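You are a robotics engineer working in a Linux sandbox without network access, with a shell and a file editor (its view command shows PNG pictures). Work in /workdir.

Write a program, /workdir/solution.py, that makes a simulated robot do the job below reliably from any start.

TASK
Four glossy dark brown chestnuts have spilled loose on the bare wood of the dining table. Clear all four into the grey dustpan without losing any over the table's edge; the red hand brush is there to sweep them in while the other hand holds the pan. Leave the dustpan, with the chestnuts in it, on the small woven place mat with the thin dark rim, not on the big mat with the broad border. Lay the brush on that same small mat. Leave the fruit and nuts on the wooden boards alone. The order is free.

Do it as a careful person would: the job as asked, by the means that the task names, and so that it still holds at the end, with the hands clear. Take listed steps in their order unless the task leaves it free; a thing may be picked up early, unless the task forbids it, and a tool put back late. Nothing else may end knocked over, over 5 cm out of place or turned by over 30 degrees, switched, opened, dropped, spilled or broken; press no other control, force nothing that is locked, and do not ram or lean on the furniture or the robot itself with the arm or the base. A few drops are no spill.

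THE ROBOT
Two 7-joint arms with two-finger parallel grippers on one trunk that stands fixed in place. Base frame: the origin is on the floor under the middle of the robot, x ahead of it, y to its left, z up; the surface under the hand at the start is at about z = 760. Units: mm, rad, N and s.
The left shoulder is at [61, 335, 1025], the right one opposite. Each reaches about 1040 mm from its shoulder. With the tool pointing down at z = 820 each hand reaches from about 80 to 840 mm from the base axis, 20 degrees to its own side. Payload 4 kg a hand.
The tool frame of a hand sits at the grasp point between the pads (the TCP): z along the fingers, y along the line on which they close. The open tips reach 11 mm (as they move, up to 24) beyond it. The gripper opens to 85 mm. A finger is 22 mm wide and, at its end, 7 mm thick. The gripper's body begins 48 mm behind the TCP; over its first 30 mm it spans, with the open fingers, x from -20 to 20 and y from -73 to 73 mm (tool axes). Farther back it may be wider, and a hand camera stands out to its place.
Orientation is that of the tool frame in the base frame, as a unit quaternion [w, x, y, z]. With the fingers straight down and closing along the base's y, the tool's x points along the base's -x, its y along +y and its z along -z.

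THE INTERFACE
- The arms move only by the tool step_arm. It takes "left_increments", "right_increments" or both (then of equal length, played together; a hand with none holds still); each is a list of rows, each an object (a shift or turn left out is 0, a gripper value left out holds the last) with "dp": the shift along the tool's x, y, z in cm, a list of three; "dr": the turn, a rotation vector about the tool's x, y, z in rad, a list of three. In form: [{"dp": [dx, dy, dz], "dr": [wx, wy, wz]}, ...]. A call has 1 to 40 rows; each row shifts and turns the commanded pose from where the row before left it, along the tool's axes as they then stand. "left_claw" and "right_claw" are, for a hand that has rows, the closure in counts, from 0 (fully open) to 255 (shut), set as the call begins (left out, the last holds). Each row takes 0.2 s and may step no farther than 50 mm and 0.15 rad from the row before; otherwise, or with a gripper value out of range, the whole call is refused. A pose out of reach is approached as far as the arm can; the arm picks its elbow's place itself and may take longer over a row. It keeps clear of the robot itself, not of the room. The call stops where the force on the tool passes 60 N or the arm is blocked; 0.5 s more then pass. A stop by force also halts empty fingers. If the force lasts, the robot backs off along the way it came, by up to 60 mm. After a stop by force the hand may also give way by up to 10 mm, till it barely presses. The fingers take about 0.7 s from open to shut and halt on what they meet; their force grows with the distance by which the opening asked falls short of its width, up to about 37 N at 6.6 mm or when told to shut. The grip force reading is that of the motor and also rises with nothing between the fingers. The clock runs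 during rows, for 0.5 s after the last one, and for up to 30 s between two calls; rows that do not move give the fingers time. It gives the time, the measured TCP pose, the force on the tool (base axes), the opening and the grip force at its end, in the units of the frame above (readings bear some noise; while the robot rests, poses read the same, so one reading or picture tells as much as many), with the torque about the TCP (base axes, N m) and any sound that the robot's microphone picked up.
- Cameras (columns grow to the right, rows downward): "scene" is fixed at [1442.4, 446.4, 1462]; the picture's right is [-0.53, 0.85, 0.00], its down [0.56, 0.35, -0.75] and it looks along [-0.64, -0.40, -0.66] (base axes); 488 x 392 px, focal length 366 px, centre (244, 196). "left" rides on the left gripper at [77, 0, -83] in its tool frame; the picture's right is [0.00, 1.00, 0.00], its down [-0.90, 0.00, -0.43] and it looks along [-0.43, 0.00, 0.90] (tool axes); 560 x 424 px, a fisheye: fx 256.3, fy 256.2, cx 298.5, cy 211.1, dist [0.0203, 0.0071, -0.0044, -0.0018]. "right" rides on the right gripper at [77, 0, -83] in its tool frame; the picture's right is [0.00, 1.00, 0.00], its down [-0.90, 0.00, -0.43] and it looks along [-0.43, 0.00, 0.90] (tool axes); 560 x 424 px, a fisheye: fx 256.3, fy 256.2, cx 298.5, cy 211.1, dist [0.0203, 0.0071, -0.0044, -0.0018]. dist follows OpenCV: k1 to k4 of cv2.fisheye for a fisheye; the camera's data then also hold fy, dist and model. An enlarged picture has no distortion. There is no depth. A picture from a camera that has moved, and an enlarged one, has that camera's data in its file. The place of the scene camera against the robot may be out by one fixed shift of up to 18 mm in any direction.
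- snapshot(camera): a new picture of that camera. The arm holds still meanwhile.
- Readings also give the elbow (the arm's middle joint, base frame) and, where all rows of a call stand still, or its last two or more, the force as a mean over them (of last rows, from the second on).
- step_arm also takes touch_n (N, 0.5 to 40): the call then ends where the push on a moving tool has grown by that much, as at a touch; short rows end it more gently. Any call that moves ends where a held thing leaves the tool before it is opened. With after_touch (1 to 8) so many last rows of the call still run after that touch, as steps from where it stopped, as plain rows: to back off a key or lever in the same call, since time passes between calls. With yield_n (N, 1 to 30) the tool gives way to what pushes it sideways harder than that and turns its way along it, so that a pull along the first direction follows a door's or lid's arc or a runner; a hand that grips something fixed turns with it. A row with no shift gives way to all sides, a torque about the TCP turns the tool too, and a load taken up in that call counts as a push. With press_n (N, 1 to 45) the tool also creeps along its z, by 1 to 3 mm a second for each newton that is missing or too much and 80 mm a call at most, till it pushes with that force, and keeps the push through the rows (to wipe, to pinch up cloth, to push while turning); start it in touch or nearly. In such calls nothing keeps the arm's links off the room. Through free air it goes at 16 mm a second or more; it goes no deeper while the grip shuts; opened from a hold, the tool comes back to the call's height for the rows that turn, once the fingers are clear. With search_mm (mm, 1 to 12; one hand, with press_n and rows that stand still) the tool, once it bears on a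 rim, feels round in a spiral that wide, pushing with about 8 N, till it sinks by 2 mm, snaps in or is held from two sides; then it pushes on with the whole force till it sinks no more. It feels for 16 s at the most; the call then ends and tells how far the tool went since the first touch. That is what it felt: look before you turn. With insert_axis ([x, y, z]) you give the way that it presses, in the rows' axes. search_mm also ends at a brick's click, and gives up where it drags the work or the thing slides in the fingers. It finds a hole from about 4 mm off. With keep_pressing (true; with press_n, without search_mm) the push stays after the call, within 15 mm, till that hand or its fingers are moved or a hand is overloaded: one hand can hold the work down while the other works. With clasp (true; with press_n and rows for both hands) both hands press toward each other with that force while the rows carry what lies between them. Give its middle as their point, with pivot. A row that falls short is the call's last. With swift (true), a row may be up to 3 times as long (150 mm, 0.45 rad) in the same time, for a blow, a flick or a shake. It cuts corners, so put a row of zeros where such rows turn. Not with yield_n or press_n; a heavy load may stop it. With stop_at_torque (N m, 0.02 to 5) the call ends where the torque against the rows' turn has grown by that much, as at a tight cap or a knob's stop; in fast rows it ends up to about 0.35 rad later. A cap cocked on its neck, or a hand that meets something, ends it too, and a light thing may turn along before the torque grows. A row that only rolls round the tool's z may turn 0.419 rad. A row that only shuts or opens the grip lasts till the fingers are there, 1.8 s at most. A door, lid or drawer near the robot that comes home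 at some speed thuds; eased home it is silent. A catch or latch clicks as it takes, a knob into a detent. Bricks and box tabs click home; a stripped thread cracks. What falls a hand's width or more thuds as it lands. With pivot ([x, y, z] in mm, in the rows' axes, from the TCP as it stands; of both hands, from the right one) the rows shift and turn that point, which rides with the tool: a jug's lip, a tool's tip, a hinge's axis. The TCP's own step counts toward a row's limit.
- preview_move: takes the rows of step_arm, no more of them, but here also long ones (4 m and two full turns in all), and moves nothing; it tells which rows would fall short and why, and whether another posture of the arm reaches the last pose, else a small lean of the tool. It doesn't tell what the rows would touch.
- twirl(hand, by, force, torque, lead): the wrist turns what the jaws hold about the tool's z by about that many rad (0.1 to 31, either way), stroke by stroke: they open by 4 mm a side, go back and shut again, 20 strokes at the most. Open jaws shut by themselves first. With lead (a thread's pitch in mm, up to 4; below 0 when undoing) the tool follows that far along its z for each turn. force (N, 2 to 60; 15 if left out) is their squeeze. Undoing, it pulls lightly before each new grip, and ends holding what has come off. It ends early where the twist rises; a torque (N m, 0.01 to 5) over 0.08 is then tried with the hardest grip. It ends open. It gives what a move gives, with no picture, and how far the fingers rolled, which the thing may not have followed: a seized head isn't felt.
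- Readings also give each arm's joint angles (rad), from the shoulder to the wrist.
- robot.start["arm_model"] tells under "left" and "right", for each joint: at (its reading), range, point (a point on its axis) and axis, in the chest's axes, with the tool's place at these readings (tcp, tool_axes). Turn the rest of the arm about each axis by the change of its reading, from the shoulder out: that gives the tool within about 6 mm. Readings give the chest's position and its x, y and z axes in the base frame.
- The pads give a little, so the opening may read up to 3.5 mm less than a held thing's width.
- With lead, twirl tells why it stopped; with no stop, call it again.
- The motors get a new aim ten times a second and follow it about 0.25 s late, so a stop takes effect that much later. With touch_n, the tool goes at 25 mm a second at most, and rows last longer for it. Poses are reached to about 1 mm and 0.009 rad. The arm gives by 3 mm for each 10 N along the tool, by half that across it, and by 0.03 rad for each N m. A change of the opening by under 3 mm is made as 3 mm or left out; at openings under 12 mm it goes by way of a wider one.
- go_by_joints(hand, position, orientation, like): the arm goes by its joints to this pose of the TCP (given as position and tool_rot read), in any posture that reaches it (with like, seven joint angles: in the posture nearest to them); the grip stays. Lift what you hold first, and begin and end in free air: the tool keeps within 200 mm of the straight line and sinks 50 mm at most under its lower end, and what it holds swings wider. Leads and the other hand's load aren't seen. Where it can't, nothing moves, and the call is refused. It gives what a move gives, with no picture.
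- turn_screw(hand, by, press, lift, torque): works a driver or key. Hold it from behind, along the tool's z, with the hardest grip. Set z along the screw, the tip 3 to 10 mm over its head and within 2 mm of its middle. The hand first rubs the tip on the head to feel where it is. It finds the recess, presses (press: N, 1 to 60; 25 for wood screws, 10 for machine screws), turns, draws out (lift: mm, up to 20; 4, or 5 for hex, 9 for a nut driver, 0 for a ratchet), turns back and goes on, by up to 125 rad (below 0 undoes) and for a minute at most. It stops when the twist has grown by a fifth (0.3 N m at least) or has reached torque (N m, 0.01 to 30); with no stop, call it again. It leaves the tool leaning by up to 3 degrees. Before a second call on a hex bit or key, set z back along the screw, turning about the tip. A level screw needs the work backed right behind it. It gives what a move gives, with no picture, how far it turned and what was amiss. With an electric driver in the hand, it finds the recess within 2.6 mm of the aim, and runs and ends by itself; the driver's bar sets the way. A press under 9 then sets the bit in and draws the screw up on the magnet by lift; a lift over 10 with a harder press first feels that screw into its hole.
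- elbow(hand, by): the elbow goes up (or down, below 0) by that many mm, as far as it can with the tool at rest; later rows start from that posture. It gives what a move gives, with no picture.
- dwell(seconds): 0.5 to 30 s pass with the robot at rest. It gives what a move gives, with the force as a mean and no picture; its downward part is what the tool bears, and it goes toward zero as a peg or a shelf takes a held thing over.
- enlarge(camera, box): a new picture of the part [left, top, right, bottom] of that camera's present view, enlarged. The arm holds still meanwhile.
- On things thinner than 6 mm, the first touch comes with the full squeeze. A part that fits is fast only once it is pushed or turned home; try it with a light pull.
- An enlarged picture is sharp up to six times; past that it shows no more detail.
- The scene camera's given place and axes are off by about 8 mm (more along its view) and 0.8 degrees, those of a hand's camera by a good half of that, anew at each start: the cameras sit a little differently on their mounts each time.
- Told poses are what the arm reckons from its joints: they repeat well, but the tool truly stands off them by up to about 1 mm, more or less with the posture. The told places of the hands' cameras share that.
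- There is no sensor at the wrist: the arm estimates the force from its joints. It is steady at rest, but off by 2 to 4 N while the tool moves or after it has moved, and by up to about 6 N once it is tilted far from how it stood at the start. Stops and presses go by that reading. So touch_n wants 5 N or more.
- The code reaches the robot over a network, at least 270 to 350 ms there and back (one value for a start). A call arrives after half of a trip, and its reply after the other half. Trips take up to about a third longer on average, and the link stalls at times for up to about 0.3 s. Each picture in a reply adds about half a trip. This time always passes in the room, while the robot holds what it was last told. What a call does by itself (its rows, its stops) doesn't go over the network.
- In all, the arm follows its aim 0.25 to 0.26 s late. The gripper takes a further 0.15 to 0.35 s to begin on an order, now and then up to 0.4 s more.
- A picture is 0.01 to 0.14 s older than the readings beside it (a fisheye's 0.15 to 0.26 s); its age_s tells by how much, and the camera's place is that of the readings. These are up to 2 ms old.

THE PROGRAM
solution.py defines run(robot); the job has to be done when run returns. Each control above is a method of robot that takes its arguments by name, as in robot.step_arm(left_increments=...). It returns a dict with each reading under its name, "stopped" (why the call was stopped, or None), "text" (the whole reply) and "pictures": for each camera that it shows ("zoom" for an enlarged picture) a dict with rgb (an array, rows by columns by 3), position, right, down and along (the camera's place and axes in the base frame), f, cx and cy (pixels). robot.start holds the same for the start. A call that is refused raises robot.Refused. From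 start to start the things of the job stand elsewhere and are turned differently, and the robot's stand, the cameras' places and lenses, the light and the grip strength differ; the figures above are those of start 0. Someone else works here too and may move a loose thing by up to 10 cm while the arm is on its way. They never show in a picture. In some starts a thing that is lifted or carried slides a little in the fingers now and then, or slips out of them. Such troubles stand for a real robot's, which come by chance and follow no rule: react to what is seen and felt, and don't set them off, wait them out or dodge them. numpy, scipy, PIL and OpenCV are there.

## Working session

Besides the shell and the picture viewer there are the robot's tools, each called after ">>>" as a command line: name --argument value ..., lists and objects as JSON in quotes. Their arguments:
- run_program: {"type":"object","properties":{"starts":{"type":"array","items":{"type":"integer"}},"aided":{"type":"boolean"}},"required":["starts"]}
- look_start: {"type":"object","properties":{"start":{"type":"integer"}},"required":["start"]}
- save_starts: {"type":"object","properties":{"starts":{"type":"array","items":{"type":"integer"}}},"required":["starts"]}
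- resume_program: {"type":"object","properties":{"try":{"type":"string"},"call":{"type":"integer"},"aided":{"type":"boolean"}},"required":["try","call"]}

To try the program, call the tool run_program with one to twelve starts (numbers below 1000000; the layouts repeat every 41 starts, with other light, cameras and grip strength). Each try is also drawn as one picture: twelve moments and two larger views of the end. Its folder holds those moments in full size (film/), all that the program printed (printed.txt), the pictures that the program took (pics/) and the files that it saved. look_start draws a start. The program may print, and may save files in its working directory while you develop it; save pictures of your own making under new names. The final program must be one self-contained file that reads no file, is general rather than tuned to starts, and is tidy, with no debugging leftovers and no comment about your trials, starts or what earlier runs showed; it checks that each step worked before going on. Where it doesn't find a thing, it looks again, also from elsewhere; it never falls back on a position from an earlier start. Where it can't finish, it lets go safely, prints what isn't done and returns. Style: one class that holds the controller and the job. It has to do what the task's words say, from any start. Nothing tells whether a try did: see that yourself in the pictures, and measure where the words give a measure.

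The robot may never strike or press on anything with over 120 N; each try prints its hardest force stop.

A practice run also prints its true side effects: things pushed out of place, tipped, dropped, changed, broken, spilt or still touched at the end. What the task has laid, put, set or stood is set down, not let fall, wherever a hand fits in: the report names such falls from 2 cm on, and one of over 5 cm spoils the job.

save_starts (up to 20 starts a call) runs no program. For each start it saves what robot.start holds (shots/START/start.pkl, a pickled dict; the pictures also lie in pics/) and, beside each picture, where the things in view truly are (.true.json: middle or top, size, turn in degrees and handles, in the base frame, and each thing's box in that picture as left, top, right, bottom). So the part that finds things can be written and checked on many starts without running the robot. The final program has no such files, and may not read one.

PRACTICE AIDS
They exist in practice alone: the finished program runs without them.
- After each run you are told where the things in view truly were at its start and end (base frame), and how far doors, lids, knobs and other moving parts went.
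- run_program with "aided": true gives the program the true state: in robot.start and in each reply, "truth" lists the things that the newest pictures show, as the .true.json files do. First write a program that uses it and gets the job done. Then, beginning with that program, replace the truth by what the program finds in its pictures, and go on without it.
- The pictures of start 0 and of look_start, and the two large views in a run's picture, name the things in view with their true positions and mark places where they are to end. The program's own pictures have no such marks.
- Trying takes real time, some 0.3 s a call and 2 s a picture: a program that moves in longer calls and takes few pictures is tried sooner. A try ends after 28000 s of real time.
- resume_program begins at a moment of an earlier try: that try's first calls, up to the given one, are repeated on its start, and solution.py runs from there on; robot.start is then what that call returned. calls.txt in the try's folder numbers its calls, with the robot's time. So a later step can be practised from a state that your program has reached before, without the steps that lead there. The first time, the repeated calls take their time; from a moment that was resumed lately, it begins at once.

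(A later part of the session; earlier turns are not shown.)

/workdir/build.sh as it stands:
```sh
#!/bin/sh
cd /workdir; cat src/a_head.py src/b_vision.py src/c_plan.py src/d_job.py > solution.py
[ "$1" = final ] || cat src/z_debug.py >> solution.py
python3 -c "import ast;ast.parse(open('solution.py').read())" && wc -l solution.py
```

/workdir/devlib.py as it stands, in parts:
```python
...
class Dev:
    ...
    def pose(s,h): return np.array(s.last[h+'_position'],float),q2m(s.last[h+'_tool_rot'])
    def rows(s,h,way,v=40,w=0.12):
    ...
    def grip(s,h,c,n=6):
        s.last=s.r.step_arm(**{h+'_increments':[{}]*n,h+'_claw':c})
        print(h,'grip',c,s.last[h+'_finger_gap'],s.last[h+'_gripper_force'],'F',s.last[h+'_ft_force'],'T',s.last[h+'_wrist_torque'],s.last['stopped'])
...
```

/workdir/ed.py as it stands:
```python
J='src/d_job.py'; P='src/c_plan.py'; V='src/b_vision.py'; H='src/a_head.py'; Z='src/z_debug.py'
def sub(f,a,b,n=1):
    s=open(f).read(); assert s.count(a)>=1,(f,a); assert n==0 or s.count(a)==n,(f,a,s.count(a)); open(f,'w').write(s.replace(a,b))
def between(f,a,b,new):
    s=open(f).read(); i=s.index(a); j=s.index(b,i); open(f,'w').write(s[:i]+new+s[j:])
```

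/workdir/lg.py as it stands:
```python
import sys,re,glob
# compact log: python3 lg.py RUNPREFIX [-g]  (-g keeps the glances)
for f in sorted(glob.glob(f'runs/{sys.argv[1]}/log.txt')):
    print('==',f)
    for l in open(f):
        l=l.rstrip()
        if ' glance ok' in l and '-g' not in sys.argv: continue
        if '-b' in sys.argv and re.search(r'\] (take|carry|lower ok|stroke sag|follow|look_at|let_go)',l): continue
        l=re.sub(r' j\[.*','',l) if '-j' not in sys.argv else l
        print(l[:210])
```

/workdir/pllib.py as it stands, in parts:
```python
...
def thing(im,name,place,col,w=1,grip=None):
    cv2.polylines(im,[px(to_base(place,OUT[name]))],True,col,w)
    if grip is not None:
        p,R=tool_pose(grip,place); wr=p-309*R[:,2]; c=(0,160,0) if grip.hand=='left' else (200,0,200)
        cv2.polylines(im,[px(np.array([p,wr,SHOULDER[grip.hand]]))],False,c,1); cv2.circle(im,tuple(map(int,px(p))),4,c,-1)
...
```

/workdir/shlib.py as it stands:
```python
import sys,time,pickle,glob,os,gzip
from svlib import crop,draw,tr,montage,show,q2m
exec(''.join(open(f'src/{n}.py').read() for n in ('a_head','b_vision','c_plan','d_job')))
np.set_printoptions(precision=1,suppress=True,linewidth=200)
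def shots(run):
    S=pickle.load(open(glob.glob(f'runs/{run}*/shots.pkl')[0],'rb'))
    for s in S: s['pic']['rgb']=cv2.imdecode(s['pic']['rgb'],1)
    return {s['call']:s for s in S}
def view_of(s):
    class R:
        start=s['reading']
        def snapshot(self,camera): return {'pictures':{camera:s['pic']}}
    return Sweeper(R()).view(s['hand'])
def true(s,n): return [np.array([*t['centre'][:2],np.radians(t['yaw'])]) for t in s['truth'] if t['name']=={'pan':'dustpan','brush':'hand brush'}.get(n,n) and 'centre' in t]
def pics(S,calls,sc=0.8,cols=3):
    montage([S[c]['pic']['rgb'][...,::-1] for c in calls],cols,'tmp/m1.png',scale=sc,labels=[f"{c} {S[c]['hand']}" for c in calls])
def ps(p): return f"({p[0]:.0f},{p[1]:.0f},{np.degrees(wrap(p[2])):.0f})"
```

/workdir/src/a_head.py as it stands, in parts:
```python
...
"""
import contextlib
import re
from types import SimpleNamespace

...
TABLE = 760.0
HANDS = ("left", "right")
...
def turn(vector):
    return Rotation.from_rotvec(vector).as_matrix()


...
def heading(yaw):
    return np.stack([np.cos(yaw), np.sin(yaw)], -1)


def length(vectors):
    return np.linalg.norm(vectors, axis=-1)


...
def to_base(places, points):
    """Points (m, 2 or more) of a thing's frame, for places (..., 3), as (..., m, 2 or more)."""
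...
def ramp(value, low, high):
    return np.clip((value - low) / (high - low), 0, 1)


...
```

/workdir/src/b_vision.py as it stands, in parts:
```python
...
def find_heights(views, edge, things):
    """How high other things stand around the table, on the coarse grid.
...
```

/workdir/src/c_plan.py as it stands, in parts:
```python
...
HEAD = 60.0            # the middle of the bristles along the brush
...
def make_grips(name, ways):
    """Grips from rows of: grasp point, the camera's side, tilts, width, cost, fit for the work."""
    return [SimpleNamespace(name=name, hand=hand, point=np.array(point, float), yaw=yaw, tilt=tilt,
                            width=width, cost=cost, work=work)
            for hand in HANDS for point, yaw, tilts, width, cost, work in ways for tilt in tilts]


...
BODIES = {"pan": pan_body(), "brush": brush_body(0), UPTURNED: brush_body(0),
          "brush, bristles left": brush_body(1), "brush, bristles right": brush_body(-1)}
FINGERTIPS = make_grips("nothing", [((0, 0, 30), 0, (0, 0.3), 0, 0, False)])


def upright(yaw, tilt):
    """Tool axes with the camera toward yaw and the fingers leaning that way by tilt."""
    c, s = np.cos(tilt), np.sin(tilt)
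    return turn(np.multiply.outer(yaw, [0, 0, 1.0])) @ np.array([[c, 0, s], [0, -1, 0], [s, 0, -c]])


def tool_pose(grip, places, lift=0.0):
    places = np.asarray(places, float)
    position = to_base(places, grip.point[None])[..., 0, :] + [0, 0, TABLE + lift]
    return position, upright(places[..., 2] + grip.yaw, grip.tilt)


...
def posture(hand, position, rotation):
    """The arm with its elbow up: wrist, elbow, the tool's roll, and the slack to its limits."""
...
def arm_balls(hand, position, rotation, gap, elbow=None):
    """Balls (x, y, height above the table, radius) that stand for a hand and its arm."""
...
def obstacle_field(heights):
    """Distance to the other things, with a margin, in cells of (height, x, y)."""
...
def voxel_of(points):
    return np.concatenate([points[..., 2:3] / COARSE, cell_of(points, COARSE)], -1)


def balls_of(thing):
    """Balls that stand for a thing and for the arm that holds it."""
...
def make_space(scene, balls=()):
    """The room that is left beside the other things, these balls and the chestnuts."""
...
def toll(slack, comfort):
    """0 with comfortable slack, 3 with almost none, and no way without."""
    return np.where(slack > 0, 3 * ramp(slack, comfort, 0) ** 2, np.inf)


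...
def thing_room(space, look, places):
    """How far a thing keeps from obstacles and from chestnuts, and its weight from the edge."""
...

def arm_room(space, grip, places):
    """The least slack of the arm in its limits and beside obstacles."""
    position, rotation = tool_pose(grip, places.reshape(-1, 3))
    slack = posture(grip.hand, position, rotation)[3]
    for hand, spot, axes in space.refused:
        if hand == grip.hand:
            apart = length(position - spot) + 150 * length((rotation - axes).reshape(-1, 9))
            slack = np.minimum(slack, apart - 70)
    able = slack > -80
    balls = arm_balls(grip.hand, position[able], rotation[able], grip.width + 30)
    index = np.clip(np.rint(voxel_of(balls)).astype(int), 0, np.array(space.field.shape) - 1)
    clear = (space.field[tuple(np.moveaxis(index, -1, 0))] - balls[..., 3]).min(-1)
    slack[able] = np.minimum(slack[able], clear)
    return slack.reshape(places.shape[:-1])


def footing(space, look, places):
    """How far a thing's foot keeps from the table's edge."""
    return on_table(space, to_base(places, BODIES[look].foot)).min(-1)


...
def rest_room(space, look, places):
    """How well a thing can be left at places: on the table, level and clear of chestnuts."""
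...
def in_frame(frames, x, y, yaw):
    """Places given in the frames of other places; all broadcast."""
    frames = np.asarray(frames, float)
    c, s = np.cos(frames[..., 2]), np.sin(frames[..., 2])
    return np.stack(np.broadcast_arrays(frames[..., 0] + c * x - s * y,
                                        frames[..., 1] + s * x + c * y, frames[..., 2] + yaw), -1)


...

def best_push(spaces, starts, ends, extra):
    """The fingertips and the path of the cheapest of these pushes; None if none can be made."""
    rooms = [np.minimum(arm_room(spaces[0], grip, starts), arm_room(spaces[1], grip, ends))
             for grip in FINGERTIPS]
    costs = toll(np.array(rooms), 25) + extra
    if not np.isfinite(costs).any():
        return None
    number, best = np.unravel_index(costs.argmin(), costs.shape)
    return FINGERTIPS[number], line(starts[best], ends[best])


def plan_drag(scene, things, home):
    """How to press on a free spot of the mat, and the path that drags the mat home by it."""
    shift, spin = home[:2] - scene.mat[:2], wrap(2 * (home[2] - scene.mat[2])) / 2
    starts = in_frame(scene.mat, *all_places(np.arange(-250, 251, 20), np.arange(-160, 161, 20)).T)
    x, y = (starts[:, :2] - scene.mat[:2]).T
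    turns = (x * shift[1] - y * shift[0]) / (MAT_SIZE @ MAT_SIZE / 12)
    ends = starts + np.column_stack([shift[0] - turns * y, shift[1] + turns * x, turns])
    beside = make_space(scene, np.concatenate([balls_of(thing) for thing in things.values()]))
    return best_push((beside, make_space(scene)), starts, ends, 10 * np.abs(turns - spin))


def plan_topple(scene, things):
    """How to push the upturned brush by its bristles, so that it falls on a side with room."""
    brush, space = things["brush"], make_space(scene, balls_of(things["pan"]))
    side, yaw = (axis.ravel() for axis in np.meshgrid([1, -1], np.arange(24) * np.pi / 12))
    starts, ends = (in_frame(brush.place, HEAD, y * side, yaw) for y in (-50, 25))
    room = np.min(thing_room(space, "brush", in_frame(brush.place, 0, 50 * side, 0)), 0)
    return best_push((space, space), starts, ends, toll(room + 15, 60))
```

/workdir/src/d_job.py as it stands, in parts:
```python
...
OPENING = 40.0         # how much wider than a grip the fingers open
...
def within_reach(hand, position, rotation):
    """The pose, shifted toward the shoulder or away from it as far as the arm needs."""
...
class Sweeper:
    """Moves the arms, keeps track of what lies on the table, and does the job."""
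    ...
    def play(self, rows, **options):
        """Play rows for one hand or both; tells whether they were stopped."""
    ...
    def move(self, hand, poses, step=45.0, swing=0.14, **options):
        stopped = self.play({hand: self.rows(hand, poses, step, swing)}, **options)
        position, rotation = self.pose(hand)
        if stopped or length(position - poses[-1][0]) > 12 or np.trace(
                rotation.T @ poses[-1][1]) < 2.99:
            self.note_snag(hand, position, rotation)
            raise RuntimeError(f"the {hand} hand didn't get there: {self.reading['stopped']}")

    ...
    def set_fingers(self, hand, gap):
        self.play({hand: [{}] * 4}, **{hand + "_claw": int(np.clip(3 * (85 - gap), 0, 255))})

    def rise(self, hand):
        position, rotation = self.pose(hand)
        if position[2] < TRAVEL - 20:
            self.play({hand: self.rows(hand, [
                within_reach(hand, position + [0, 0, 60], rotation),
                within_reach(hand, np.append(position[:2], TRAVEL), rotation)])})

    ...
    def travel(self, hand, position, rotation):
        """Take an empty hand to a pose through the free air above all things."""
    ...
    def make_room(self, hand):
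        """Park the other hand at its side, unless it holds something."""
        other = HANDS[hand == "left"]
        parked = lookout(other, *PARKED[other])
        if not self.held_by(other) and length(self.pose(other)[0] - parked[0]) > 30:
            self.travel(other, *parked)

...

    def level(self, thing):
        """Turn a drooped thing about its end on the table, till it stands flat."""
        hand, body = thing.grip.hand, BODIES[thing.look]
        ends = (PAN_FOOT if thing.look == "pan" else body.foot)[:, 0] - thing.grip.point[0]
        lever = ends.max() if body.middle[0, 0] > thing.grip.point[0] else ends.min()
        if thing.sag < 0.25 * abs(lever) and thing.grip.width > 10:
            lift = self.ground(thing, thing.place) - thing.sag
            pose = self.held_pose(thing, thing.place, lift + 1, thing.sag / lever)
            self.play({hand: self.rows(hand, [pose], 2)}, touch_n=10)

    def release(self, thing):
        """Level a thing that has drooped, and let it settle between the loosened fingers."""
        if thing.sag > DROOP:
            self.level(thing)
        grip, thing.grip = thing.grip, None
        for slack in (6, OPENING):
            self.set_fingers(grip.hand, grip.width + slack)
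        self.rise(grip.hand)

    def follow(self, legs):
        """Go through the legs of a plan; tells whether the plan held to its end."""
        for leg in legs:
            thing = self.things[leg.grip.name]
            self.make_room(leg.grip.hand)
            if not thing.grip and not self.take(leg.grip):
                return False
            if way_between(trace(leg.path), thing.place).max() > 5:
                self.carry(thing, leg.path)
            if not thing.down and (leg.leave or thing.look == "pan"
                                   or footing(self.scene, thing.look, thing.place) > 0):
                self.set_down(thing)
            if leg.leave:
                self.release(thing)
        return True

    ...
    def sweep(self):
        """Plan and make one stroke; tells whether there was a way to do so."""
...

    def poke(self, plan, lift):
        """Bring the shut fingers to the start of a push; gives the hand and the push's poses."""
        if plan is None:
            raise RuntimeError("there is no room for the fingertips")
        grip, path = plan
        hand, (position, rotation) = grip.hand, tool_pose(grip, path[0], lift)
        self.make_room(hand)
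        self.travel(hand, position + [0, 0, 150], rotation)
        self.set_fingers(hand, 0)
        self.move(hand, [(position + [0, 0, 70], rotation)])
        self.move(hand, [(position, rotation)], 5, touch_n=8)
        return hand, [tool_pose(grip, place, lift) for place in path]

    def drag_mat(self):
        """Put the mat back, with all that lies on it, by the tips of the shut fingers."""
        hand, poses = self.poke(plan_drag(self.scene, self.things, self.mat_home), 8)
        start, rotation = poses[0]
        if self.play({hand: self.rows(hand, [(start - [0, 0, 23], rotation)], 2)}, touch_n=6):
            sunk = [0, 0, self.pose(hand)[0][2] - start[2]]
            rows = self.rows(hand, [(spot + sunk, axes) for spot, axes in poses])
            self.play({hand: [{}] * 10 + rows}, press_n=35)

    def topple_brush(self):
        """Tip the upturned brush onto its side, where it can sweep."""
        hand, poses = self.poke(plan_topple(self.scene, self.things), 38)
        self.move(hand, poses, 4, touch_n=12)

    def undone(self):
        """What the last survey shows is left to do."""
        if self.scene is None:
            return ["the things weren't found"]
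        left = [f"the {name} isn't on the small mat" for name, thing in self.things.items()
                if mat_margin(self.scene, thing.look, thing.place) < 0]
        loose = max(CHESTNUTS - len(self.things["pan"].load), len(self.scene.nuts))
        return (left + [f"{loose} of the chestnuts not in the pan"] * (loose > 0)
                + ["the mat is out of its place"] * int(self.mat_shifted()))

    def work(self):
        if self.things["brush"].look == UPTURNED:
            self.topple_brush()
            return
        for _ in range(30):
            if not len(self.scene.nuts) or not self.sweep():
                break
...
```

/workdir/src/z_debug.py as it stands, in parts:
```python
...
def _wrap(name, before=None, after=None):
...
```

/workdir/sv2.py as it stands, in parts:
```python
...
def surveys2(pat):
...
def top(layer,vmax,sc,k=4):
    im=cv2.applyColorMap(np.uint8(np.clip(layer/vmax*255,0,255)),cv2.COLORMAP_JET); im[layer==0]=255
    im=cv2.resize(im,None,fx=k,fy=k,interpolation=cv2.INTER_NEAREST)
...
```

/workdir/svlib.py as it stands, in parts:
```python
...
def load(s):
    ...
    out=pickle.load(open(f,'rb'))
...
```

```bash
cd /workdir; cat > tmp/x.py <<'EOF'
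from ed import *
between(J,'    def level(self, thing):','    def follow(self, legs):','''    def release(self, thing):
        """Press a drooped thing flat, and let it settle between the loosened fingers."""
        hand, width = thing.grip.hand, thing.grip.width
        if thing.sag > 4:
            position, rotation = self.pose(hand)
            flat = position - [0, 0, thing.sag - 1]
            self.play({hand: self.rows(hand, [(flat, rotation)], 2)}, touch_n=12)
        thing.grip = None
        for slack in (6, OPENING):
            self.set_fingers(hand, width + slack)
        self.rise(hand)

''')
import re
s=open(Z).read(); s=re.sub(r"_wrap\('level'.*\n","_wrap('release', lambda s, t: f'{t.look} sag {t.sag:.0f}')\n",s); open(Z,'w').write(s)
EOF
python3 - < tmp/x.py; ./build.sh; sed -n 50,57p runs/019_start1044/log.txt | cut -c1-200;  sed -n '/^20[0-9] /p' runs/019_start1044/moves.txt | cut -c1-150; sed -n 200,212p runs/019_start1044/calls.txt
```

```text
1839 solution.py
[482 c192] glance ok  (435,-322) (512,-330) (358,-685) (632,-42) load  Ebrush(3,2,-0.4 z799 t0) Enuts 5 4 10 309
[491 c196] glance ok  (435,-322) (512,-330) (358,-685) (632,-42) load  Ebrush(4,-1,-0.4 z799 t1) Enuts 5 4 10 309
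[499 c199] carry brush (575,-450,-90)(575,-375,-90)(575,-300,-45) j[ 0.1  0.6 -0.3  1.9  0.8  0.7 -1.7]
[505 c202] lower ok sag 2.3
[515 c205] take brush:l(-45, 0)+0.3(576,-297,-45)
[524 c209] EXC in glance RuntimeError("the brush isn't where it was") | pan(753,-129,-90) brush(576,-297,-45) nuts (435,-322) (512,-330) (358,-685) (632,-42) load 
[524 c209] let_go 
[557 c229] look_at [ 230. -810.]
200 500.6 r3.1 right 2  [543.2, -267.5, 834.3] F [0.2, -2.6, 1.5] [0.09, -0.26, -0.1] 22.0 
201 502.6 r4.7 right 12 6 [542.6, -264.1, 828.1] F [-0.9, 0.0, 0.0] [0.16, 0.01, 0.01] 22.0 stopped in row 6 (right hand): the force on the to
202 504.6 r4.9 right 9 6 [544.1, -265.7, 824.3] F [1.5, -0.9, 2.2] [0.21, 0.03, 0.06] 22.0 stopped in row 6 (right hand): the force on the to
203 507.3 r4.8 right 5  [543.4, -265.5, 824.1] F [0.6, -0.7, 0.9] [0.14, -0.07, -0.06] 61.6 
204 509.6 r4.0 right 7  [543.7, -265.3, 1020.6] F [0.5, 0.0, -0.7] [0.07, -0.02, -0.26] 61.6 
207 522.1 r2.8 left 2  [521.2, -243.0, 977.4] F [-2.2, 0.0, 1.0] [0.16, -0.15, -0.28] 62.4 
208 524.0 r3.4 left 5  [521.3, -243.0, 977.4] F [-2.0, 0.4, 1.9] [0.2, -0.03, -0.3] 62.4 
200 500.6 s step_arm
201 502.6 s step_arm
202 504.6 s step_arm
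203 507.3 s step_arm
204 509.6 s step_arm
205 514.6 s go_by_joints
206 520.7 s go_by_joints
207 522.1 s step_arm
208 524.0 s step_arm
209 524.4 s snapshot
210 527.0 s step_arm
211 530.5 s go_by_joints
212 534.4 s go_by_joints
```

>>> resume_program --try "019_start1044" --call 209 --aided true

```text
start 1044: the program ran to its end; ended at 793 s after 133 calls; force stops 0; side effects: none; picture: runs/033_start1044/film.png
truly, at the start (base frame, mm): chestnut middle [439.0, -320.0, 769.0], turned -126.0 degrees; dustpan top [760.0, -765.0, 765.0], turned 120.0 degrees; chestnut middle [516.0, -329.0, 770.0], turned 37.0 degrees; chestnut middle [263.0, -507.0, 769.0], turned -143.0 degrees; chestnut middle [348.0, -683.0, 769.0], turned -22.0 degrees; dustpan middle [779.0, -798.0, 792.0], turned 120.0 degrees; bamboo place mat middle [877.0, -268.0, 762.0], turned 45.0 degrees; hand brush middle [541.0, -516.0, 799.0], turned -165.0 degrees; torch gas valve middle [336.0, -874.0, 887.0], turned to 0.0 degrees (shut 0.0, open 90.0); cook's torch middle [302.0, -883.0, 832.0], turned -25.0 degrees
truly, at the end (base frame, mm): chestnut middle [439.0, -320.0, 769.0], turned -126.0 degrees; dustpan top [753.0, -169.0, 768.0], turned -90.0 degrees; chestnut middle [516.0, -329.0, 770.0], turned 37.0 degrees; chestnut middle [263.0, -507.0, 769.0], turned -143.0 degrees; chestnut middle [348.0, -683.0, 769.0], turned -22.0 degrees; dustpan middle [753.0, -131.0, 795.0], turned -90.0 degrees; bamboo place mat middle [877.0, -268.0, 762.0], turned 45.0 degrees; hand brush middle [642.0, -320.0, 792.0], turned -22.0 degrees; torch spark button middle [315.0, -855.0, 908.0], slid to -0.0 (shut 0.0, open 4.0); torch gas valve middle [336.0, -874.0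, 887.0], turned to 0.0 degrees (shut 0.0, open 90.0); cook's torch middle [302.0, -883.0, 832.0], turned -25.0 degrees
truly, parts that move: torch gas valve turns from 0 (shut) to 90 (open) degrees: 0 at the start, 0 to 0 on the way, 0 at the end; nut cracker lever turns from 0 (shut) to 90 (open) degrees: 0 at the start, 0 to 0 on the way, 0 at the end; torch spark button slides from 0 (shut) to 4 (open) mm: -0 at the start, -0 to -0 on the way, -0 at the end
Looking again, as there is no room for the fingertips.
Looking again, as there is no room for the fingertips.
Looking again, as there is no room for the fingertips.
Looking again, as there is no room for the fingertips.
Looking again, as there is no room for the fingertips.
Not done: the pan isn't on the small mat; the brush isn't on the small mat; 4 of the chestnuts not in the pan.
```

```bash
cd /workdir; python3 lg.py 033_start1044 | cut -c1-220 | head -14; cat > tmp/x.py <<'EOF'
from sv2 import *
name,L,sc=next(surveys2('033_start1044')); V=[view_of(s) for s in L]
Hh=find_heights(V,sc.edge,sc.things); sc.field=obstacle_field(Hh); sc.refused=[]
T={n:SimpleNamespace(look=sc.things[k][0],place=sc.things[k][1],grip=None) for k,n in enumerate(('pan','brush'))}
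pickle.dump((sc,T,Hh),open('tmp/up.pkl','wb'))
brush,space=T['brush'],make_space(sc,balls_of(T['pan']))
for side in (1,-1):
    print(side,thing_room(space,'brush',in_frame(brush.place,0,50*side,0)))
    yaw=np.arange(24)*np.pi/12
    for g in FINGERTIPS: print(g.hand,g.tilt,[np.round(arm_room(space,g,in_frame(brush.place,HEAD,y*side,yaw)).max()) for y in (-50,25)])
cv2.imwrite('tmp/m1.png',top(Hh,220,sc,4))
EOF
python3 - < tmp/x.py
```

```text
== runs/033_start1044/log.txt
[556 c20] look_at [ 220. -730.]
[565 c23] look_at [ 260. -540.]
[574 c25] look_at [ 250. -340.]
[578 c27] survey pan(756,-124,-90) brush, bristles up(650,-319,-23) nuts (445,-315) (520,-325) (358,-678) (272,-505) load  mat(881,-264,135) edge(349,-341,-44)
[578 c27] topple_brush
[578 c27] EXC in topple_brush RuntimeError('there is no room for the fingertips') | pan(756,-124,-90) brush, bristles up(650,-319,-23) nuts (445,-315) (520,-325) (358,-678) (272,-505) load
[578 c27] let_go
[609 c46] look_at [ 220. -730.]
[618 c49] look_at [ 260. -540.]
[627 c51] look_at [ 250. -340.]
[631 c53] survey pan(755,-124,-90) brush, bristles up(650,-318,-23) nuts (522,-322) (445,-315) (272,-502) (358,-678) load  mat(881,-264,135) edge(349,-341,-44)
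[631 c53] topple_brush
[631 c53] EXC in topple_brush RuntimeError('there is no room for the fingertips') | pan(755,-124,-90) brush, bristles up(650,-318,-23) nuts (522,-322) (445,-315) (272,-502) (358,-678) load
1 (np.float64(-33.78889751434326), np.float64(74.04326023342406), array(206.7))
left 0 [np.float64(-231.0), np.float64(-201.0)]
left 0.3 [np.float64(-139.0), np.float64(-109.0)]
right 0 [np.float64(65.0), np.float64(9.0)]
right 0.3 [np.float64(65.0), np.float64(10.0)]
-1 (np.float64(45.16844177246094), np.float64(-18.81966011250105), array(242.5))
left 0 [np.float64(-192.0), np.float64(-221.0)]
left 0.3 [np.float64(-100.0), np.float64(-129.0)]
right 0 [np.float64(-11.0), np.float64(47.0)]
right 0.3 [np.float64(-6.0), np.float64(53.0)]
```

View /workdir/tmp/m1.png

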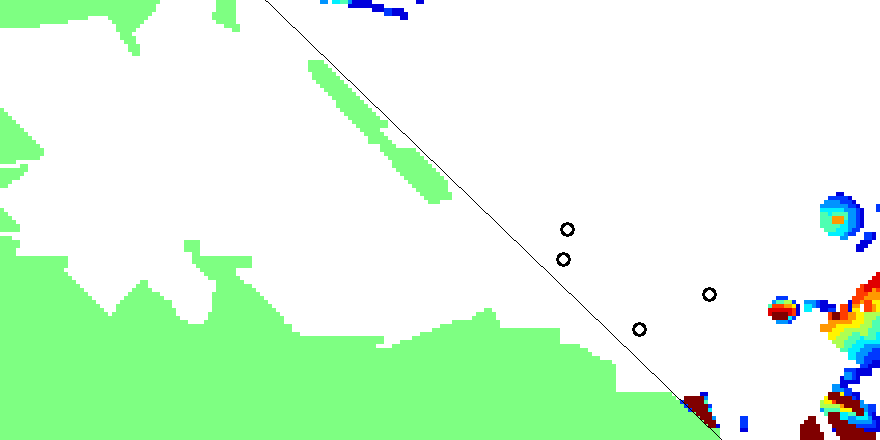

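```bash
cd /workdir; cat > tmp/x.py <<'EOF'
from ed import *
s=open(P).read(); i=s.index('def plan_topple'); open(P,'w').write(s[:i]+'''def plan_topple(scene, things):
    """How to push the upturned brush by its bristles, so that it falls on a side with room."""
    place, space = things["brush"].place, make_space(scene, balls_of(things["pan"]))
    x, side, yaw = (axis.ravel() for axis in np.meshgrid(
        [15, HEAD, 105], [1, -1], np.arange(24) * np.pi / 12))
    starts, ends = (in_frame(place, x, y * side, yaw) for y in (-50, 25))
    fallen = in_frame(place, 0, 36 * side, 0)
    room, nuts, inland = np.where(side > 0, thing_room(space, "brush, bristles left", fallen),
                                  thing_room(space, "brush, bristles right", fallen))
    costs = 9 * ramp(np.minimum(room, nuts), 30, -30) + toll(inland - 10, 60) + (x != HEAD)
    return (best_push((space, space), starts, ends, costs)
            or best_push((make_space(scene),) * 2, starts, ends, costs))
''')
sub(P,'''    balls = arm_balls(grip.hand, position[able], rotation[able], grip.width + 30)
''','''    balls = arm_balls(grip.hand, position[able], rotation[able], grip.width and grip.width + 30)
''')
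EOF
python3 - < tmp/x.py; ./build.sh; cat > tmp/x.py <<'EOF'
from shlib import *
sc,T,Hh=pickle.load(open('tmp/up.pkl','rb')); g,p=plan_topple(sc,T); print(g,ps(p[0]),ps(p[-1]))
EOF
python3 - < tmp/x.py
```

```text
1844 solution.py
namespace(name='nothing', hand='right', point=array([ 0.,  0., 30.]), yaw=0, tilt=0.3, width=0, cost=0, work=False) (766,-314,-83) (737,-383,-83)
```

>>> resume_program --try "019_start1044" --call 209 --aided true

```text
start 1044: the program ran to its end; ended at 925 s after 167 calls; force stops 0; side effects: none; picture: runs/034_start1044/film.png
truly, at the start (base frame, mm): chestnut middle [439.0, -320.0, 769.0], turned -126.0 degrees; dustpan top [760.0, -765.0, 765.0], turned 120.0 degrees; chestnut middle [516.0, -329.0, 770.0], turned 37.0 degrees; chestnut middle [263.0, -507.0, 769.0], turned -143.0 degrees; chestnut middle [348.0, -683.0, 769.0], turned -22.0 degrees; dustpan middle [779.0, -798.0, 792.0], turned 120.0 degrees; bamboo place mat middle [877.0, -268.0, 762.0], turned 45.0 degrees; hand brush middle [541.0, -516.0, 799.0], turned -165.0 degrees; torch gas valve middle [336.0, -874.0, 887.0], turned to 0.0 degrees (shut 0.0, open 90.0); cook's torch middle [302.0, -883.0, 832.0], turned -25.0 degrees
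truly, at the end (base frame, mm): chestnut middle [439.0, -320.0, 769.0], turned -126.0 degrees; dustpan top [753.0, -169.0, 768.0], turned -90.0 degrees; chestnut middle [516.0, -329.0, 770.0], turned 37.0 degrees; chestnut middle [263.0, -507.0, 769.0], turned -143.0 degrees; chestnut middle [348.0, -683.0, 769.0], turned -22.0 degrees; dustpan middle [753.0, -131.0, 795.0], turned -90.0 degrees; bamboo place mat middle [877.0, -268.0, 762.0], turned 45.0 degrees; hand brush middle [635.0, -349.0, 790.0], turned -34.0 degrees
truly, parts that move: torch gas valve turns from 0 (shut) to 90 (open) degrees: 0 at the start, 0 to 0 on the way, 0 at the end; torch spark button slides from 0 (shut) to 4 (open) mm: -0 at the start, -0 to -0 on the way, -0 at the end; nut cracker lever turns from 0 (shut) to 90 (open) degrees: 0 at the start, 0 to 0 on the way, 0 at the end
Not done: the pan isn't on the small mat; the brush isn't on the small mat; 4 of the chestnuts not in the pan.
```

```bash
cd /workdir; python3 lg.py 034_start1044 | grep -v look_at | cut -c1-130 | head -24; sed -n '/^2[5-9] /p;/^3[0-6] /p' runs/034_start1044/moves.txt | cut -c1-150; cat > tmp/x.py <<'EOF'
from sv2 import *
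S=shots('034_start1044'); last=None
for c in sorted(S):
    for t in S[c]['truth']:
        if t['name']=='hand brush' and 'centre' in t:
            v=(np.round(t['centre']).tolist(),t['yaw'],t.get('tilt'))
            if v!=last: print(c,v); last=v
cs=[c for c in sorted(S) if S[c]['hand']=='right']
k=[c for c in cs if c<10][:1]+[c for c in cs if 34<c<42][:1]+[c for c in cs if 68<c<78][:1]
pics(S,k,1.0,3)
EOF
python3 - < tmp/x.py
```

```text
== runs/034_start1044/log.txt
[581 c27] survey pan(755,-123,-90) brush, bristles up(650,-319,-23) nuts (522,-322) (272,-500) (445,-312) (358,-678) load  mat(881
[581 c27] topple_brush
[604 c33] topple_brush done
[604 c33] let_go
[663 c61] survey pan(756,-124,-90) brush, bristles up(637,-345,-33) nuts (522,-322) (445,-312) (272,-500) (355,-678) load  mat(881
[663 c61] topple_brush
[685 c67] topple_brush done
[685 c67] let_go
[744 c93] survey pan(756,-123,-90) brush, bristles up(617,-370,-41) nuts (522,-322) (270,-498) (445,-315) (358,-675) load  mat(882
[744 c93] topple_brush
[765 c99] topple_brush done
[765 c99] let_go
[822 c127] survey pan(756,-125,-90) brush, bristles up(639,-347,-35) nuts (522,-322) (445,-315) (272,-500) (355,-678) load  mat(88
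[822 c127] topple_brush
[844 c133] topple_brush done
[844 c133] let_go
[899 c159] survey pan(756,-123,-90) brush, bristles up(620,-373,-41) nuts (520,-320) (272,-498) (445,-312) (358,-675) load  mat(88
[899 c159] topple_brush
[919 c165] topple_brush done
[919 c165] let_go
[925 c167] END real 735s pictures 73 mem 397 step_arm 325 go_by_joints 260 snapshot 107
29 590.0 r2.3 right 2  [730.8, -319.9, 977.9] F [-0.8, -0.6, -0.1] [0.04, -0.24, 0.0] 61.6 
30 593.0 r4.7 right 5  [730.9, -320.0, 978.4] F [-1.0, -0.7, -0.2] [0.06, -0.28, -0.01] 0.0 
31 594.6 r2.9 right 3  [767.2, -314.5, 896.9] F [-0.7, -1.4, -0.2] [0.09, -0.2, 0.1] 0.0 
32 598.5 r7.1 right 15 8 [766.9, -313.9, 829.0] F [-1.3, -0.7, 0.4] [0.16, -0.31, 0.12] 0.0 
33 603.8 r12.2 right 22 12 [736.5, -384.0, 826.8] F [-0.1, 1.5, -2.2] [-0.18, -0.05, -0.03] 0.0 
34 606.1 r4.6 right 6  [720.6, -384.1, 1020.3] F [-0.8, 0.0, -0.3] [0.01, -0.25, 0.04] 0.0 
35 609.1 r4.3 right 5  [720.6, -384.2, 1019.6] F [-0.7, -0.2, -0.3] [0.04, -0.23, 0.03] 85.3 
4 ([642.0, -320.0, 792.0], -22.0, 177)
38 ([628.0, -345.0, 792.0], -31.0, 172)
72 ([611.0, -371.0, 790.0], -40.0, 177)
104 ([631.0, -348.0, 790.0], -34.0, 177)
138 ([614.0, -373.0, 790.0], -41.0, 177)
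```

View /workdir/tmp/m1.png

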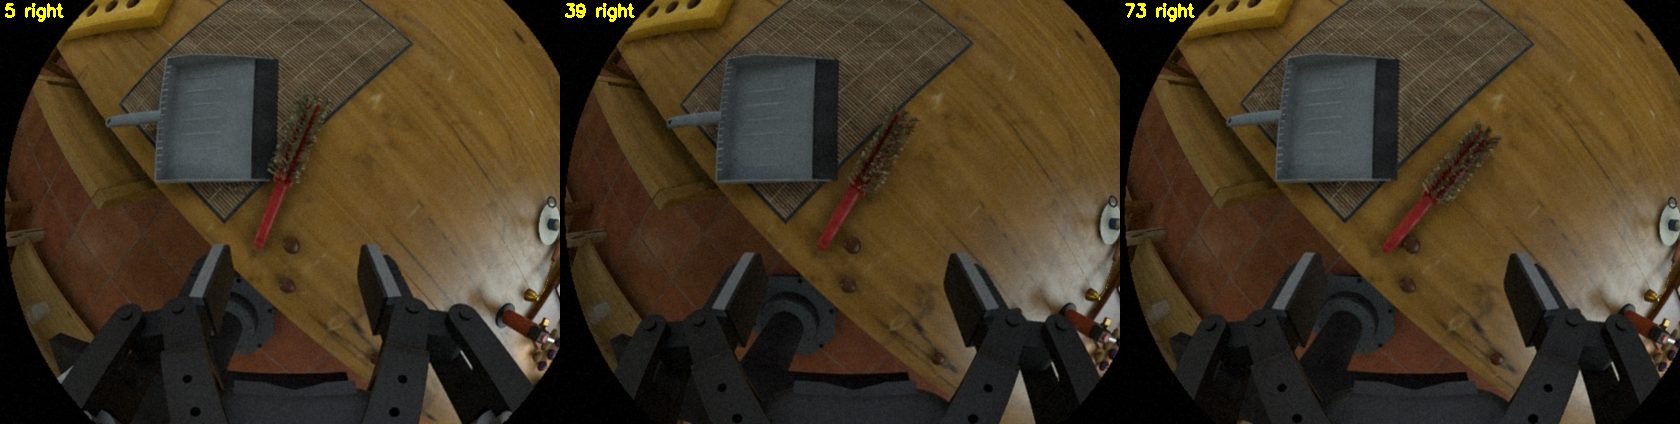

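```bash
cd /workdir; cat > tmp/probe.py <<'EOF'


def run(robot):
    s = Sweeper(robot); h = "right"
    def show(tag):
        o = robot.snapshot(camera=h)
        print(tag, np.round(s.reading[h + "_position"]), s.reading[h + "_ft_force"], (s.reading.get("stopped") or "")[:20], [(np.round(t["centre"]).tolist(), t["yaw"], t.get("tilt")) for t in o["truth"] if "centre" in t and t["name"] == "hand brush"])
    s.make_room(h)
    place = np.array([642, -320, np.radians(-22)]); side = -1
    def at(y, z): return np.append(in_frame(place, 40, y * side, 0)[:2], TABLE + z + 24), upright(place[2], 0.0)
    s.travel(h, *at(-5, 200)); s.set_fingers(h, 0); s.move(h, [at(-5, 80)]); show("above")
    for y, z in ((-5, 62), (15, 62), (35, 56), (55, 46), (55, 120)):
        s.play({h: s.rows(h, [at(y, z)], 4 if z < 100 else 30)}, touch_n=20); show(f"{y},{z}")
EOF
cat src/a_head.py src/b_vision.py src/c_plan.py src/d_job.py tmp/probe.py > solution.py
```

```text
(no output)
```

>>> resume_program --try "019_start1044" --call 209 --aided true

```text
start 1044: the program ran to its end; ended at 559 s after 17 calls; force stops 0; side effects: none; picture: runs/035_start1044/film.png
truly, at the start (base frame, mm): chestnut middle [439.0, -320.0, 769.0], turned -126.0 degrees; dustpan top [760.0, -765.0, 765.0], turned 120.0 degrees; chestnut middle [516.0, -329.0, 770.0], turned 37.0 degrees; chestnut middle [263.0, -507.0, 769.0], turned -143.0 degrees; chestnut middle [348.0, -683.0, 769.0], turned -22.0 degrees; dustpan middle [779.0, -798.0, 792.0], turned 120.0 degrees; bamboo place mat middle [877.0, -268.0, 762.0], turned 45.0 degrees; hand brush middle [541.0, -516.0, 799.0], turned -165.0 degrees; torch gas valve middle [336.0, -874.0, 887.0], turned to 0.0 degrees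 (shut 0.0, open 90.0); cook's torch middle [302.0, -883.0, 832.0], turned -25.0 degrees
truly, at the end (base frame, mm): chestnut middle [439.0, -320.0, 769.0], turned -126.0 degrees; dustpan top [756.0, -162.0, 768.0], turned -92.0 degrees; chestnut middle [516.0, -329.0, 770.0], turned 37.0 degrees; chestnut middle [263.0, -507.0, 769.0], turned -143.0 degrees; chestnut middle [348.0, -683.0, 769.0], turned -22.0 degrees; dustpan middle [757.0, -124.0, 795.0], turned -92.0 degrees; bamboo place mat middle [877.0, -268.0, 762.0], turned 45.0 degrees; hand brush middle [641.0, -318.0, 781.0], turned -16.0 degrees
truly, parts that move: torch gas valve turns from 0 (shut) to 90 (open) degrees: 0 at the start, 0 to 0 on the way, 0 at the end; torch spark button slides from 0 (shut) to 4 (open) mm: -0 at the start, -0 to -0 on the way, -0 at the end
above [ 681. -330.  864.] [0.6, -3.4, -0.7]  [([642.0, -320.0, 792.0], -22.0, 177)]
-5,62 [ 682. -328.  854.] [-1.9, -0.6, 10.5]  [([642.0, -320.0, 792.0], -22.0, 177)]
15,62 [ 674. -353.  845.] [-0.8, -4.6, 7.6]  [([648.0, -312.0, 792.0], -22.0, 177)]
35,56 [ 664. -365.  834.] [-0.1, 0.0, 0.8]  [([641.0, -318.0, 781.0], -16.0, 90)]
55,46 [ 659. -386.  830.] [1.5, -0.6, 2.2]  [([641.0, -318.0, 781.0], -16.0, 90)]
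55,120 [ 659. -386.  905.] [-0.7, -1.7, -1.7]  [([641.0, -318.0, 781.0], -16.0, 90)]
```

```bash
cd /workdir; cat > tmp/probe.py <<'EOF'


def run(robot):
    s = Sweeper(robot); h = "right"
    def show(tag):
        o = robot.snapshot(camera=h)
        print(tag, np.round(s.reading[h + "_position"]), s.reading[h + "_ft_force"], (s.reading.get("stopped") or "")[:20], [(np.round(t["centre"]).tolist(), t["yaw"], t.get("tilt")) for t in o["truth"] if "centre" in t and t["name"] == "hand brush"])
    s.make_room(h)
    place = np.array([642, -320, np.radians(-22)]); side = -1; ERR = -8
    def at(y, z): return np.append(in_frame(place, 40, (y + ERR) * side, 0)[:2], TABLE + z + 24), upright(place[2], 0.0)
    s.travel(h, *at(-5, 200)); s.set_fingers(h, 0); s.move(h, [at(-5, 77)])
    for y, z in ((48, 44), (48, 120)):
        s.play({h: s.rows(h, [at(y, z)], 4 if z < 100 else 30)}, touch_n=20); show(f"{y},{z}")
EOF
cat src/a_head.py src/b_vision.py src/c_plan.py src/d_job.py tmp/probe.py > solution.py
```

```text
(no output)
```

>>> resume_program --try "019_start1044" --call 209 --aided true

```text
start 1044: the program ran to its end; ended at 552 s after 10 calls; force stops 0; side effects: none; picture: runs/036_start1044/film.png
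truly, at the start (base frame, mm): chestnut middle [439.0, -320.0, 769.0], turned -126.0 degrees; dustpan top [760.0, -765.0, 765.0], turned 120.0 degrees; chestnut middle [516.0, -329.0, 770.0], turned 37.0 degrees; chestnut middle [263.0, -507.0, 769.0], turned -143.0 degrees; chestnut middle [348.0, -683.0, 769.0], turned -22.0 degrees; dustpan middle [779.0, -798.0, 792.0], turned 120.0 degrees; bamboo place mat middle [877.0, -268.0, 762.0], turned 45.0 degrees; hand brush middle [541.0, -516.0, 799.0], turned -165.0 degrees; torch gas valve middle [336.0, -874.0, 887.0], turned to 0.0 degrees (shut 0.0, open 90.0); cook's torch middle [302.0, -883.0, 832.0], turned -25.0 degrees
truly, at the end (base frame, mm): chestnut middle [439.0, -320.0, 769.0], turned -126.0 degrees; dustpan top [755.0, -164.0, 768.0], turned -91.0 degrees; chestnut middle [516.0, -329.0, 770.0], turned 37.0 degrees; chestnut middle [263.0, -507.0, 769.0], turned -143.0 degrees; chestnut middle [348.0, -683.0, 769.0], turned -22.0 degrees; dustpan middle [756.0, -126.0, 795.0], turned -91.0 degrees; bamboo place mat middle [877.0, -268.0, 762.0], turned 45.0 degrees; hand brush middle [646.0, -313.0, 792.0], turned -21.0 degrees
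truly, parts that move: torch gas valve turns from 0 (shut) to 90 (open) degrees: 0 at the start, 0 to 0 on the way, 0 at the end; torch spark button slides from 0 (shut) to 4 (open) mm: -0 at the start, -0 to -0 on the way, -0 at the end
48,44 [ 665. -372.  828.] [-0.4, -1.3, 0.5]  [([646.0, -313.0, 792.0], -21.0, 177)]
48,120 [ 664. -371.  904.] [-0.8, -2.1, -0.7]  [([646.0, -313.0, 792.0], -21.0, 177)]
```

```bash
cd /workdir; sed -i 's/side = -1; ERR = -8/side = -1; ERR = 8/' solution.py
```

```text
(no output)
```

>>> resume_program --try "019_start1044" --call 209 --aided true

```text
start 1044: the program ran to its end; ended at 552 s after 10 calls; force stops 0; side effects: none; picture: runs/037_start1044/film.png
truly, at the start (base frame, mm): chestnut middle [439.0, -320.0, 769.0], turned -126.0 degrees; dustpan top [760.0, -765.0, 765.0], turned 120.0 degrees; chestnut middle [516.0, -329.0, 770.0], turned 37.0 degrees; chestnut middle [263.0, -507.0, 769.0], turned -143.0 degrees; chestnut middle [348.0, -683.0, 769.0], turned -22.0 degrees; dustpan middle [779.0, -798.0, 792.0], turned 120.0 degrees; bamboo place mat middle [877.0, -268.0, 762.0], turned 45.0 degrees; hand brush middle [541.0, -516.0, 799.0], turned -165.0 degrees; torch gas valve middle [336.0, -874.0, 887.0], turned to 0.0 degrees (shut 0.0, open 90.0); cook's torch middle [302.0, -883.0, 832.0], turned -25.0 degrees
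truly, at the end (base frame, mm): chestnut middle [439.0, -320.0, 769.0], turned -126.0 degrees; dustpan top [753.0, -169.0, 768.0], turned -90.0 degrees; chestnut middle [516.0, -329.0, 770.0], turned 37.0 degrees; chestnut middle [263.0, -507.0, 769.0], turned -143.0 degrees; chestnut middle [348.0, -683.0, 769.0], turned -22.0 degrees; dustpan middle [753.0, -131.0, 795.0], turned -90.0 degrees; bamboo place mat middle [877.0, -268.0, 762.0], turned 45.0 degrees; hand brush middle [642.0, -320.0, 792.0], turned -22.0 degrees
truly, parts that move: torch gas valve turns from 0 (shut) to 90 (open) degrees: 0 at the start, 0 to 0 on the way, 0 at the end; torch spark button slides from 0 (shut) to 4 (open) mm: -0 at the start, -0 to -0 on the way, -0 at the end
48,44 [ 658. -388.  828.] [-0.1, -1.9, 1.1]  [([642.0, -320.0, 792.0], -22.0, 177)]
48,120 [ 658. -387.  904.] [-0.8, -1.3, -0.4]  [([642.0, -320.0, 792.0], -22.0, 177)]
```

```bash
cd /workdir; cat > tmp/probe.py <<'EOF'


def run(robot):
    s = Sweeper(robot); h = "right"
    def show(tag):
        o = robot.snapshot(camera=h)
        print(tag, np.round(s.reading[h + "_position"]), s.reading[h + "_ft_force"], s.reading[h + "_finger_gap"], s.reading[h + "_gripper_force"], (s.reading.get("stopped") or "")[:20], [(np.round(t["centre"]).tolist(), t["yaw"], t.get("tilt")) for t in o["truth"] if "centre" in t and t["name"] == "hand brush"])
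    s.make_room(h)
    place = np.array([650, -319, np.radians(-23)]); side = -1
    def at(a, up=0):
        y = 14 - 14 * np.cos(a) + 54 * np.sin(a); z = 54 * np.cos(a) + 22 * np.sin(a) + up
        return np.append(in_frame(place, 35, y * side, 0)[:2], TABLE + z), upright(place[2], 0.0) @ turn([-side * a, 0, 0])
    s.travel(h, *at(0, 150)); s.set_fingers(h, 70); s.move(h, [at(0, 60)]); s.move(h, [at(0)], 5, touch_n=8); show("down")
    s.set_fingers(h, 24); show("shut")
    s.play({h: s.rows(h, [at(a) for a in np.linspace(0, 1.05, 15)])}, touch_n=20); show("rolled")
    s.set_fingers(h, 55); show("open")
    p, R = s.pose(h); s.play({h: s.rows(h, [(p - 70 * R[:, 2], R)], 8)}); show("back")
EOF
cat src/a_head.py src/b_vision.py src/c_plan.py src/d_job.py tmp/probe.py > solution.py
```

```text
(no output)
```

>>> resume_program --try "019_start1044" --call 209 --aided true

```text
start 1044: the program ran to its end; ended at 560 s after 16 calls; force stops 0; side effects: none; picture: runs/038_start1044/film.png
truly, at the start (base frame, mm): chestnut middle [439.0, -320.0, 769.0], turned -126.0 degrees; dustpan top [760.0, -765.0, 765.0], turned 120.0 degrees; chestnut middle [516.0, -329.0, 770.0], turned 37.0 degrees; chestnut middle [263.0, -507.0, 769.0], turned -143.0 degrees; chestnut middle [348.0, -683.0, 769.0], turned -22.0 degrees; dustpan middle [779.0, -798.0, 792.0], turned 120.0 degrees; bamboo place mat middle [877.0, -268.0, 762.0], turned 45.0 degrees; hand brush middle [541.0, -516.0, 799.0], turned -165.0 degrees; torch gas valve middle [336.0, -874.0, 887.0], turned to 0.0 degrees (shut 0.0, open 90.0); cook's torch middle [302.0, -883.0, 832.0], turned -25.0 degrees
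truly, at the end (base frame, mm): chestnut middle [439.0, -320.0, 769.0], turned -126.0 degrees; dustpan top [753.0, -169.0, 768.0], turned -90.0 degrees; chestnut middle [516.0, -329.0, 770.0], turned 37.0 degrees; chestnut middle [263.0, -507.0, 769.0], turned -143.0 degrees; chestnut middle [348.0, -683.0, 769.0], turned -22.0 degrees; dustpan middle [753.0, -131.0, 795.0], turned -90.0 degrees; bamboo place mat middle [877.0, -268.0, 762.0], turned 45.0 degrees; hand brush middle [622.0, -368.0, 778.0], turned -21.0 degrees
truly, parts that move: torch gas valve turns from 0 (shut) to 90 (open) degrees: 0 at the start, 0 to 0 on the way, 0 at the end; torch spark button slides from 0 (shut) to 4 (open) mm: -0 at the start, -0 to -0 on the way, -0 at the end
down [ 682. -332.  814.] [-0.2, -1.2, 0.5] 70.4 0.0  [([642.0, -320.0, 792.0], -22.0, 177)]
shut [ 682. -332.  814.] [-0.4, -1.4, 0.3] 24.4 0.0  [([642.0, -320.0, 792.0], -22.0, 177)]
rolled [ 661. -383.  806.] [1.8, -4.4, -0.6] 24.4 0.5  [([628.0, -353.0, 792.0], -21.0, 127)]
open [ 661. -383.  806.] [1.2, -4.6, -0.9] 55.6 0.5  [([624.0, -361.0, 785.0], -21.0, 108)]
back [ 637. -440.  841.] [0.3, -4.2, -1.0] 55.6 0.0  [([622.0, -368.0, 778.0], -21.0, 87)]
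```

```bash
cd /workdir; cat > tmp/x.py <<'EOF'
from ed import *
old=open('src_v29/c_plan.py').read(); s=open(P).read()
s=s[:s.index('def best_push')]+old[old.index('def plan_drag'):]+'''

def plan_topple(scene, things):
    """The hand and the poses that roll the upturned brush by its bristles onto a free side."""
    place, space = things["brush"].place, make_space(scene, balls_of(things["pan"]))
    rolls = np.linspace(0, 1.05, 15)
    c, s = np.cos(rolls), np.sin(rolls)
    ways = []
    for side, look in ((1, "brush, bristles left"), (-1, "brush, bristles right")):
        room, nuts, inland = thing_room(space, look, in_frame(place, 0, 45 * side, 0))
        cost = 9 * ramp(min(room, nuts), 30, -30) + toll(inland - 10, 60)
        positions = to_base(place, np.column_stack(
            [np.full(15, 35), side * (14 - 14 * c + 54 * s), TABLE + 54 * c + 22 * s]))
        turns = turn(np.outer(-side * rolls, [*heading(place[2]), 0]))
        for hand, yaw, tilt in itertools.product(HANDS, (0, np.pi), (0, 0.35, 0.7)):
            rotations = turns @ upright(place[2] + yaw, tilt)
            slack = pose_room(space, hand, positions, rotations, 55).min()
            ways.append((cost + toll(slack, 40) + tilt, hand, list(zip(positions, rotations))))
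    cost, hand, poses = min(ways, key=lambda way: way[0])
    return (hand, poses) if np.isfinite(cost) else None
'''
open(P,'w').write(s)
sub(P,'''FINGERTIPS = make_grips("nothing", [((0, 0, 30), 0, (0, 0.3), 0, 0, False)])
''','')
between(P,'def arm_room(space, grip, places):','def footing','''def pose_room(space, hand, position, rotation, gap):
    """The least slack of the arm in its limits and beside obstacles."""
    slack = posture(hand, position, rotation)[3]
    for other, spot, axes in space.refused:
        if other == hand:
            apart = length(position - spot) + 150 * length((rotation - axes).reshape(-1, 9))
            slack = np.minimum(slack, apart - 70)
    able = slack > -80
    balls = arm_balls(hand, position[able], rotation[able], gap)
    index = np.clip(np.rint(voxel_of(balls)).astype(int), 0, np.array(space.field.shape) - 1)
    clear = (space.field[tuple(np.moveaxis(index, -1, 0))] - balls[..., 3]).min(-1)
    slack[able] = np.minimum(slack[able], clear)
    return slack


def arm_room(space, grip, places):
    poses = tool_pose(grip, places.reshape(-1, 3))
    return pose_room(space, grip.hand, *poses, grip.width + 30).reshape(places.shape[:-1])


''')
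sub(H,'import contextlib\n','import contextlib\nimport itertools\n')
old=open('src_v29/d_job.py').read()
between(J,'    def poke(self, plan, lift):','    def undone',old[old.index('    def drag_mat(self):'):old.index('    def undone')]+'''    def topple_brush(self):
        """Roll the upturned brush onto its side, where it can be gripped and can sweep."""
        plan = plan_topple(self.scene, self.things)
        if plan is None:
            raise RuntimeError("there is no room to turn the brush over")
        hand, poses = plan
        position, rotation = poses[0]
        self.make_room(hand)
        self.travel(hand, position + [0, 0, 150], rotation)
        self.set_fingers(hand, 70)
        self.move(hand, [within_reach(hand, position + [0, 0, 60], rotation)])
        self.move(hand, poses[:1], 5, touch_n=8)
        self.set_fingers(hand, 22)
        try:
            self.move(hand, poses, touch_n=20)
        finally:
            self.set_fingers(hand, 55)
            position, rotation = self.pose(hand)
            self.move(hand, [(position - 60 * rotation[:, 2], rotation)], 8)

''')
sub(J,'''                self.rise(hand)
                if self.reading[hand + "_finger_gap"] < OPENING:
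                    self.set_fingers(hand, 85)
''','''                self.rise(hand)
''')
EOF
python3 - < tmp/x.py; ./build.sh; cat > tmp/x.py <<'EOF'
from shlib import *
sc,T,Hh=pickle.load(open('tmp/up.pkl','rb')); h,p=plan_topple(sc,T); print(h,p[0][0],p[-1][0],p[0][1][:,2],p[-1][1][:,2])
n=ok=0; rng=np.random.default_rng(0)
while n<150:
    T['brush'].place=np.array([rng.uniform(250,950),rng.uniform(-900,100),rng.uniform(-3.2,3.2)])
    sp=make_space(sc,balls_of(T['pan']))
    if min(rest_room(sp,'brush',T['brush'].place),thing_room(sp,'brush',T['brush'].place)[0])<0: continue
    if max(arm_room(sp,g,T['brush'].place) for g in BODIES['brush'].grips if g.work)<0: continue
    n+=1; r=plan_topple(sc,T); ok+=r is not None
    if r is None: print(ps(T['brush'].place),end=' ')
print(ok,n)
EOF
python3 - < tmp/x.py
```

```text
1858 solution.py
right [ 682.2 -332.7  814. ] [ 661.2 -382.3  806. ] [ 0.3 -0.1 -0.9] [ 0.6  0.6 -0.5]
(598,-371,105) (758,-812,-38) (911,-701,4) (302,-654,27) (378,-604,27) (848,-767,6) (781,-825,-44) (586,-351,-76) (670,-872,-59) (285,-634,-159) (382,-809,-61) (465,-526,72) (628,-828,-56) (507,-662,-151) (355,-775,-46) (372,-511,65) (801,-830,-66) (327,-727,-33) (421,-671,47) (916,85,38) (873,-676,-4) (594,-869,-35) (480,-837,-119) (918,-692,-24) (573,-355,-77) (404,-849,119) (321,-638,-147) (307,-578,175) (489,-734,82) (532,-864,-13) (457,-803,69) (439,-709,-150) 118 150
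```

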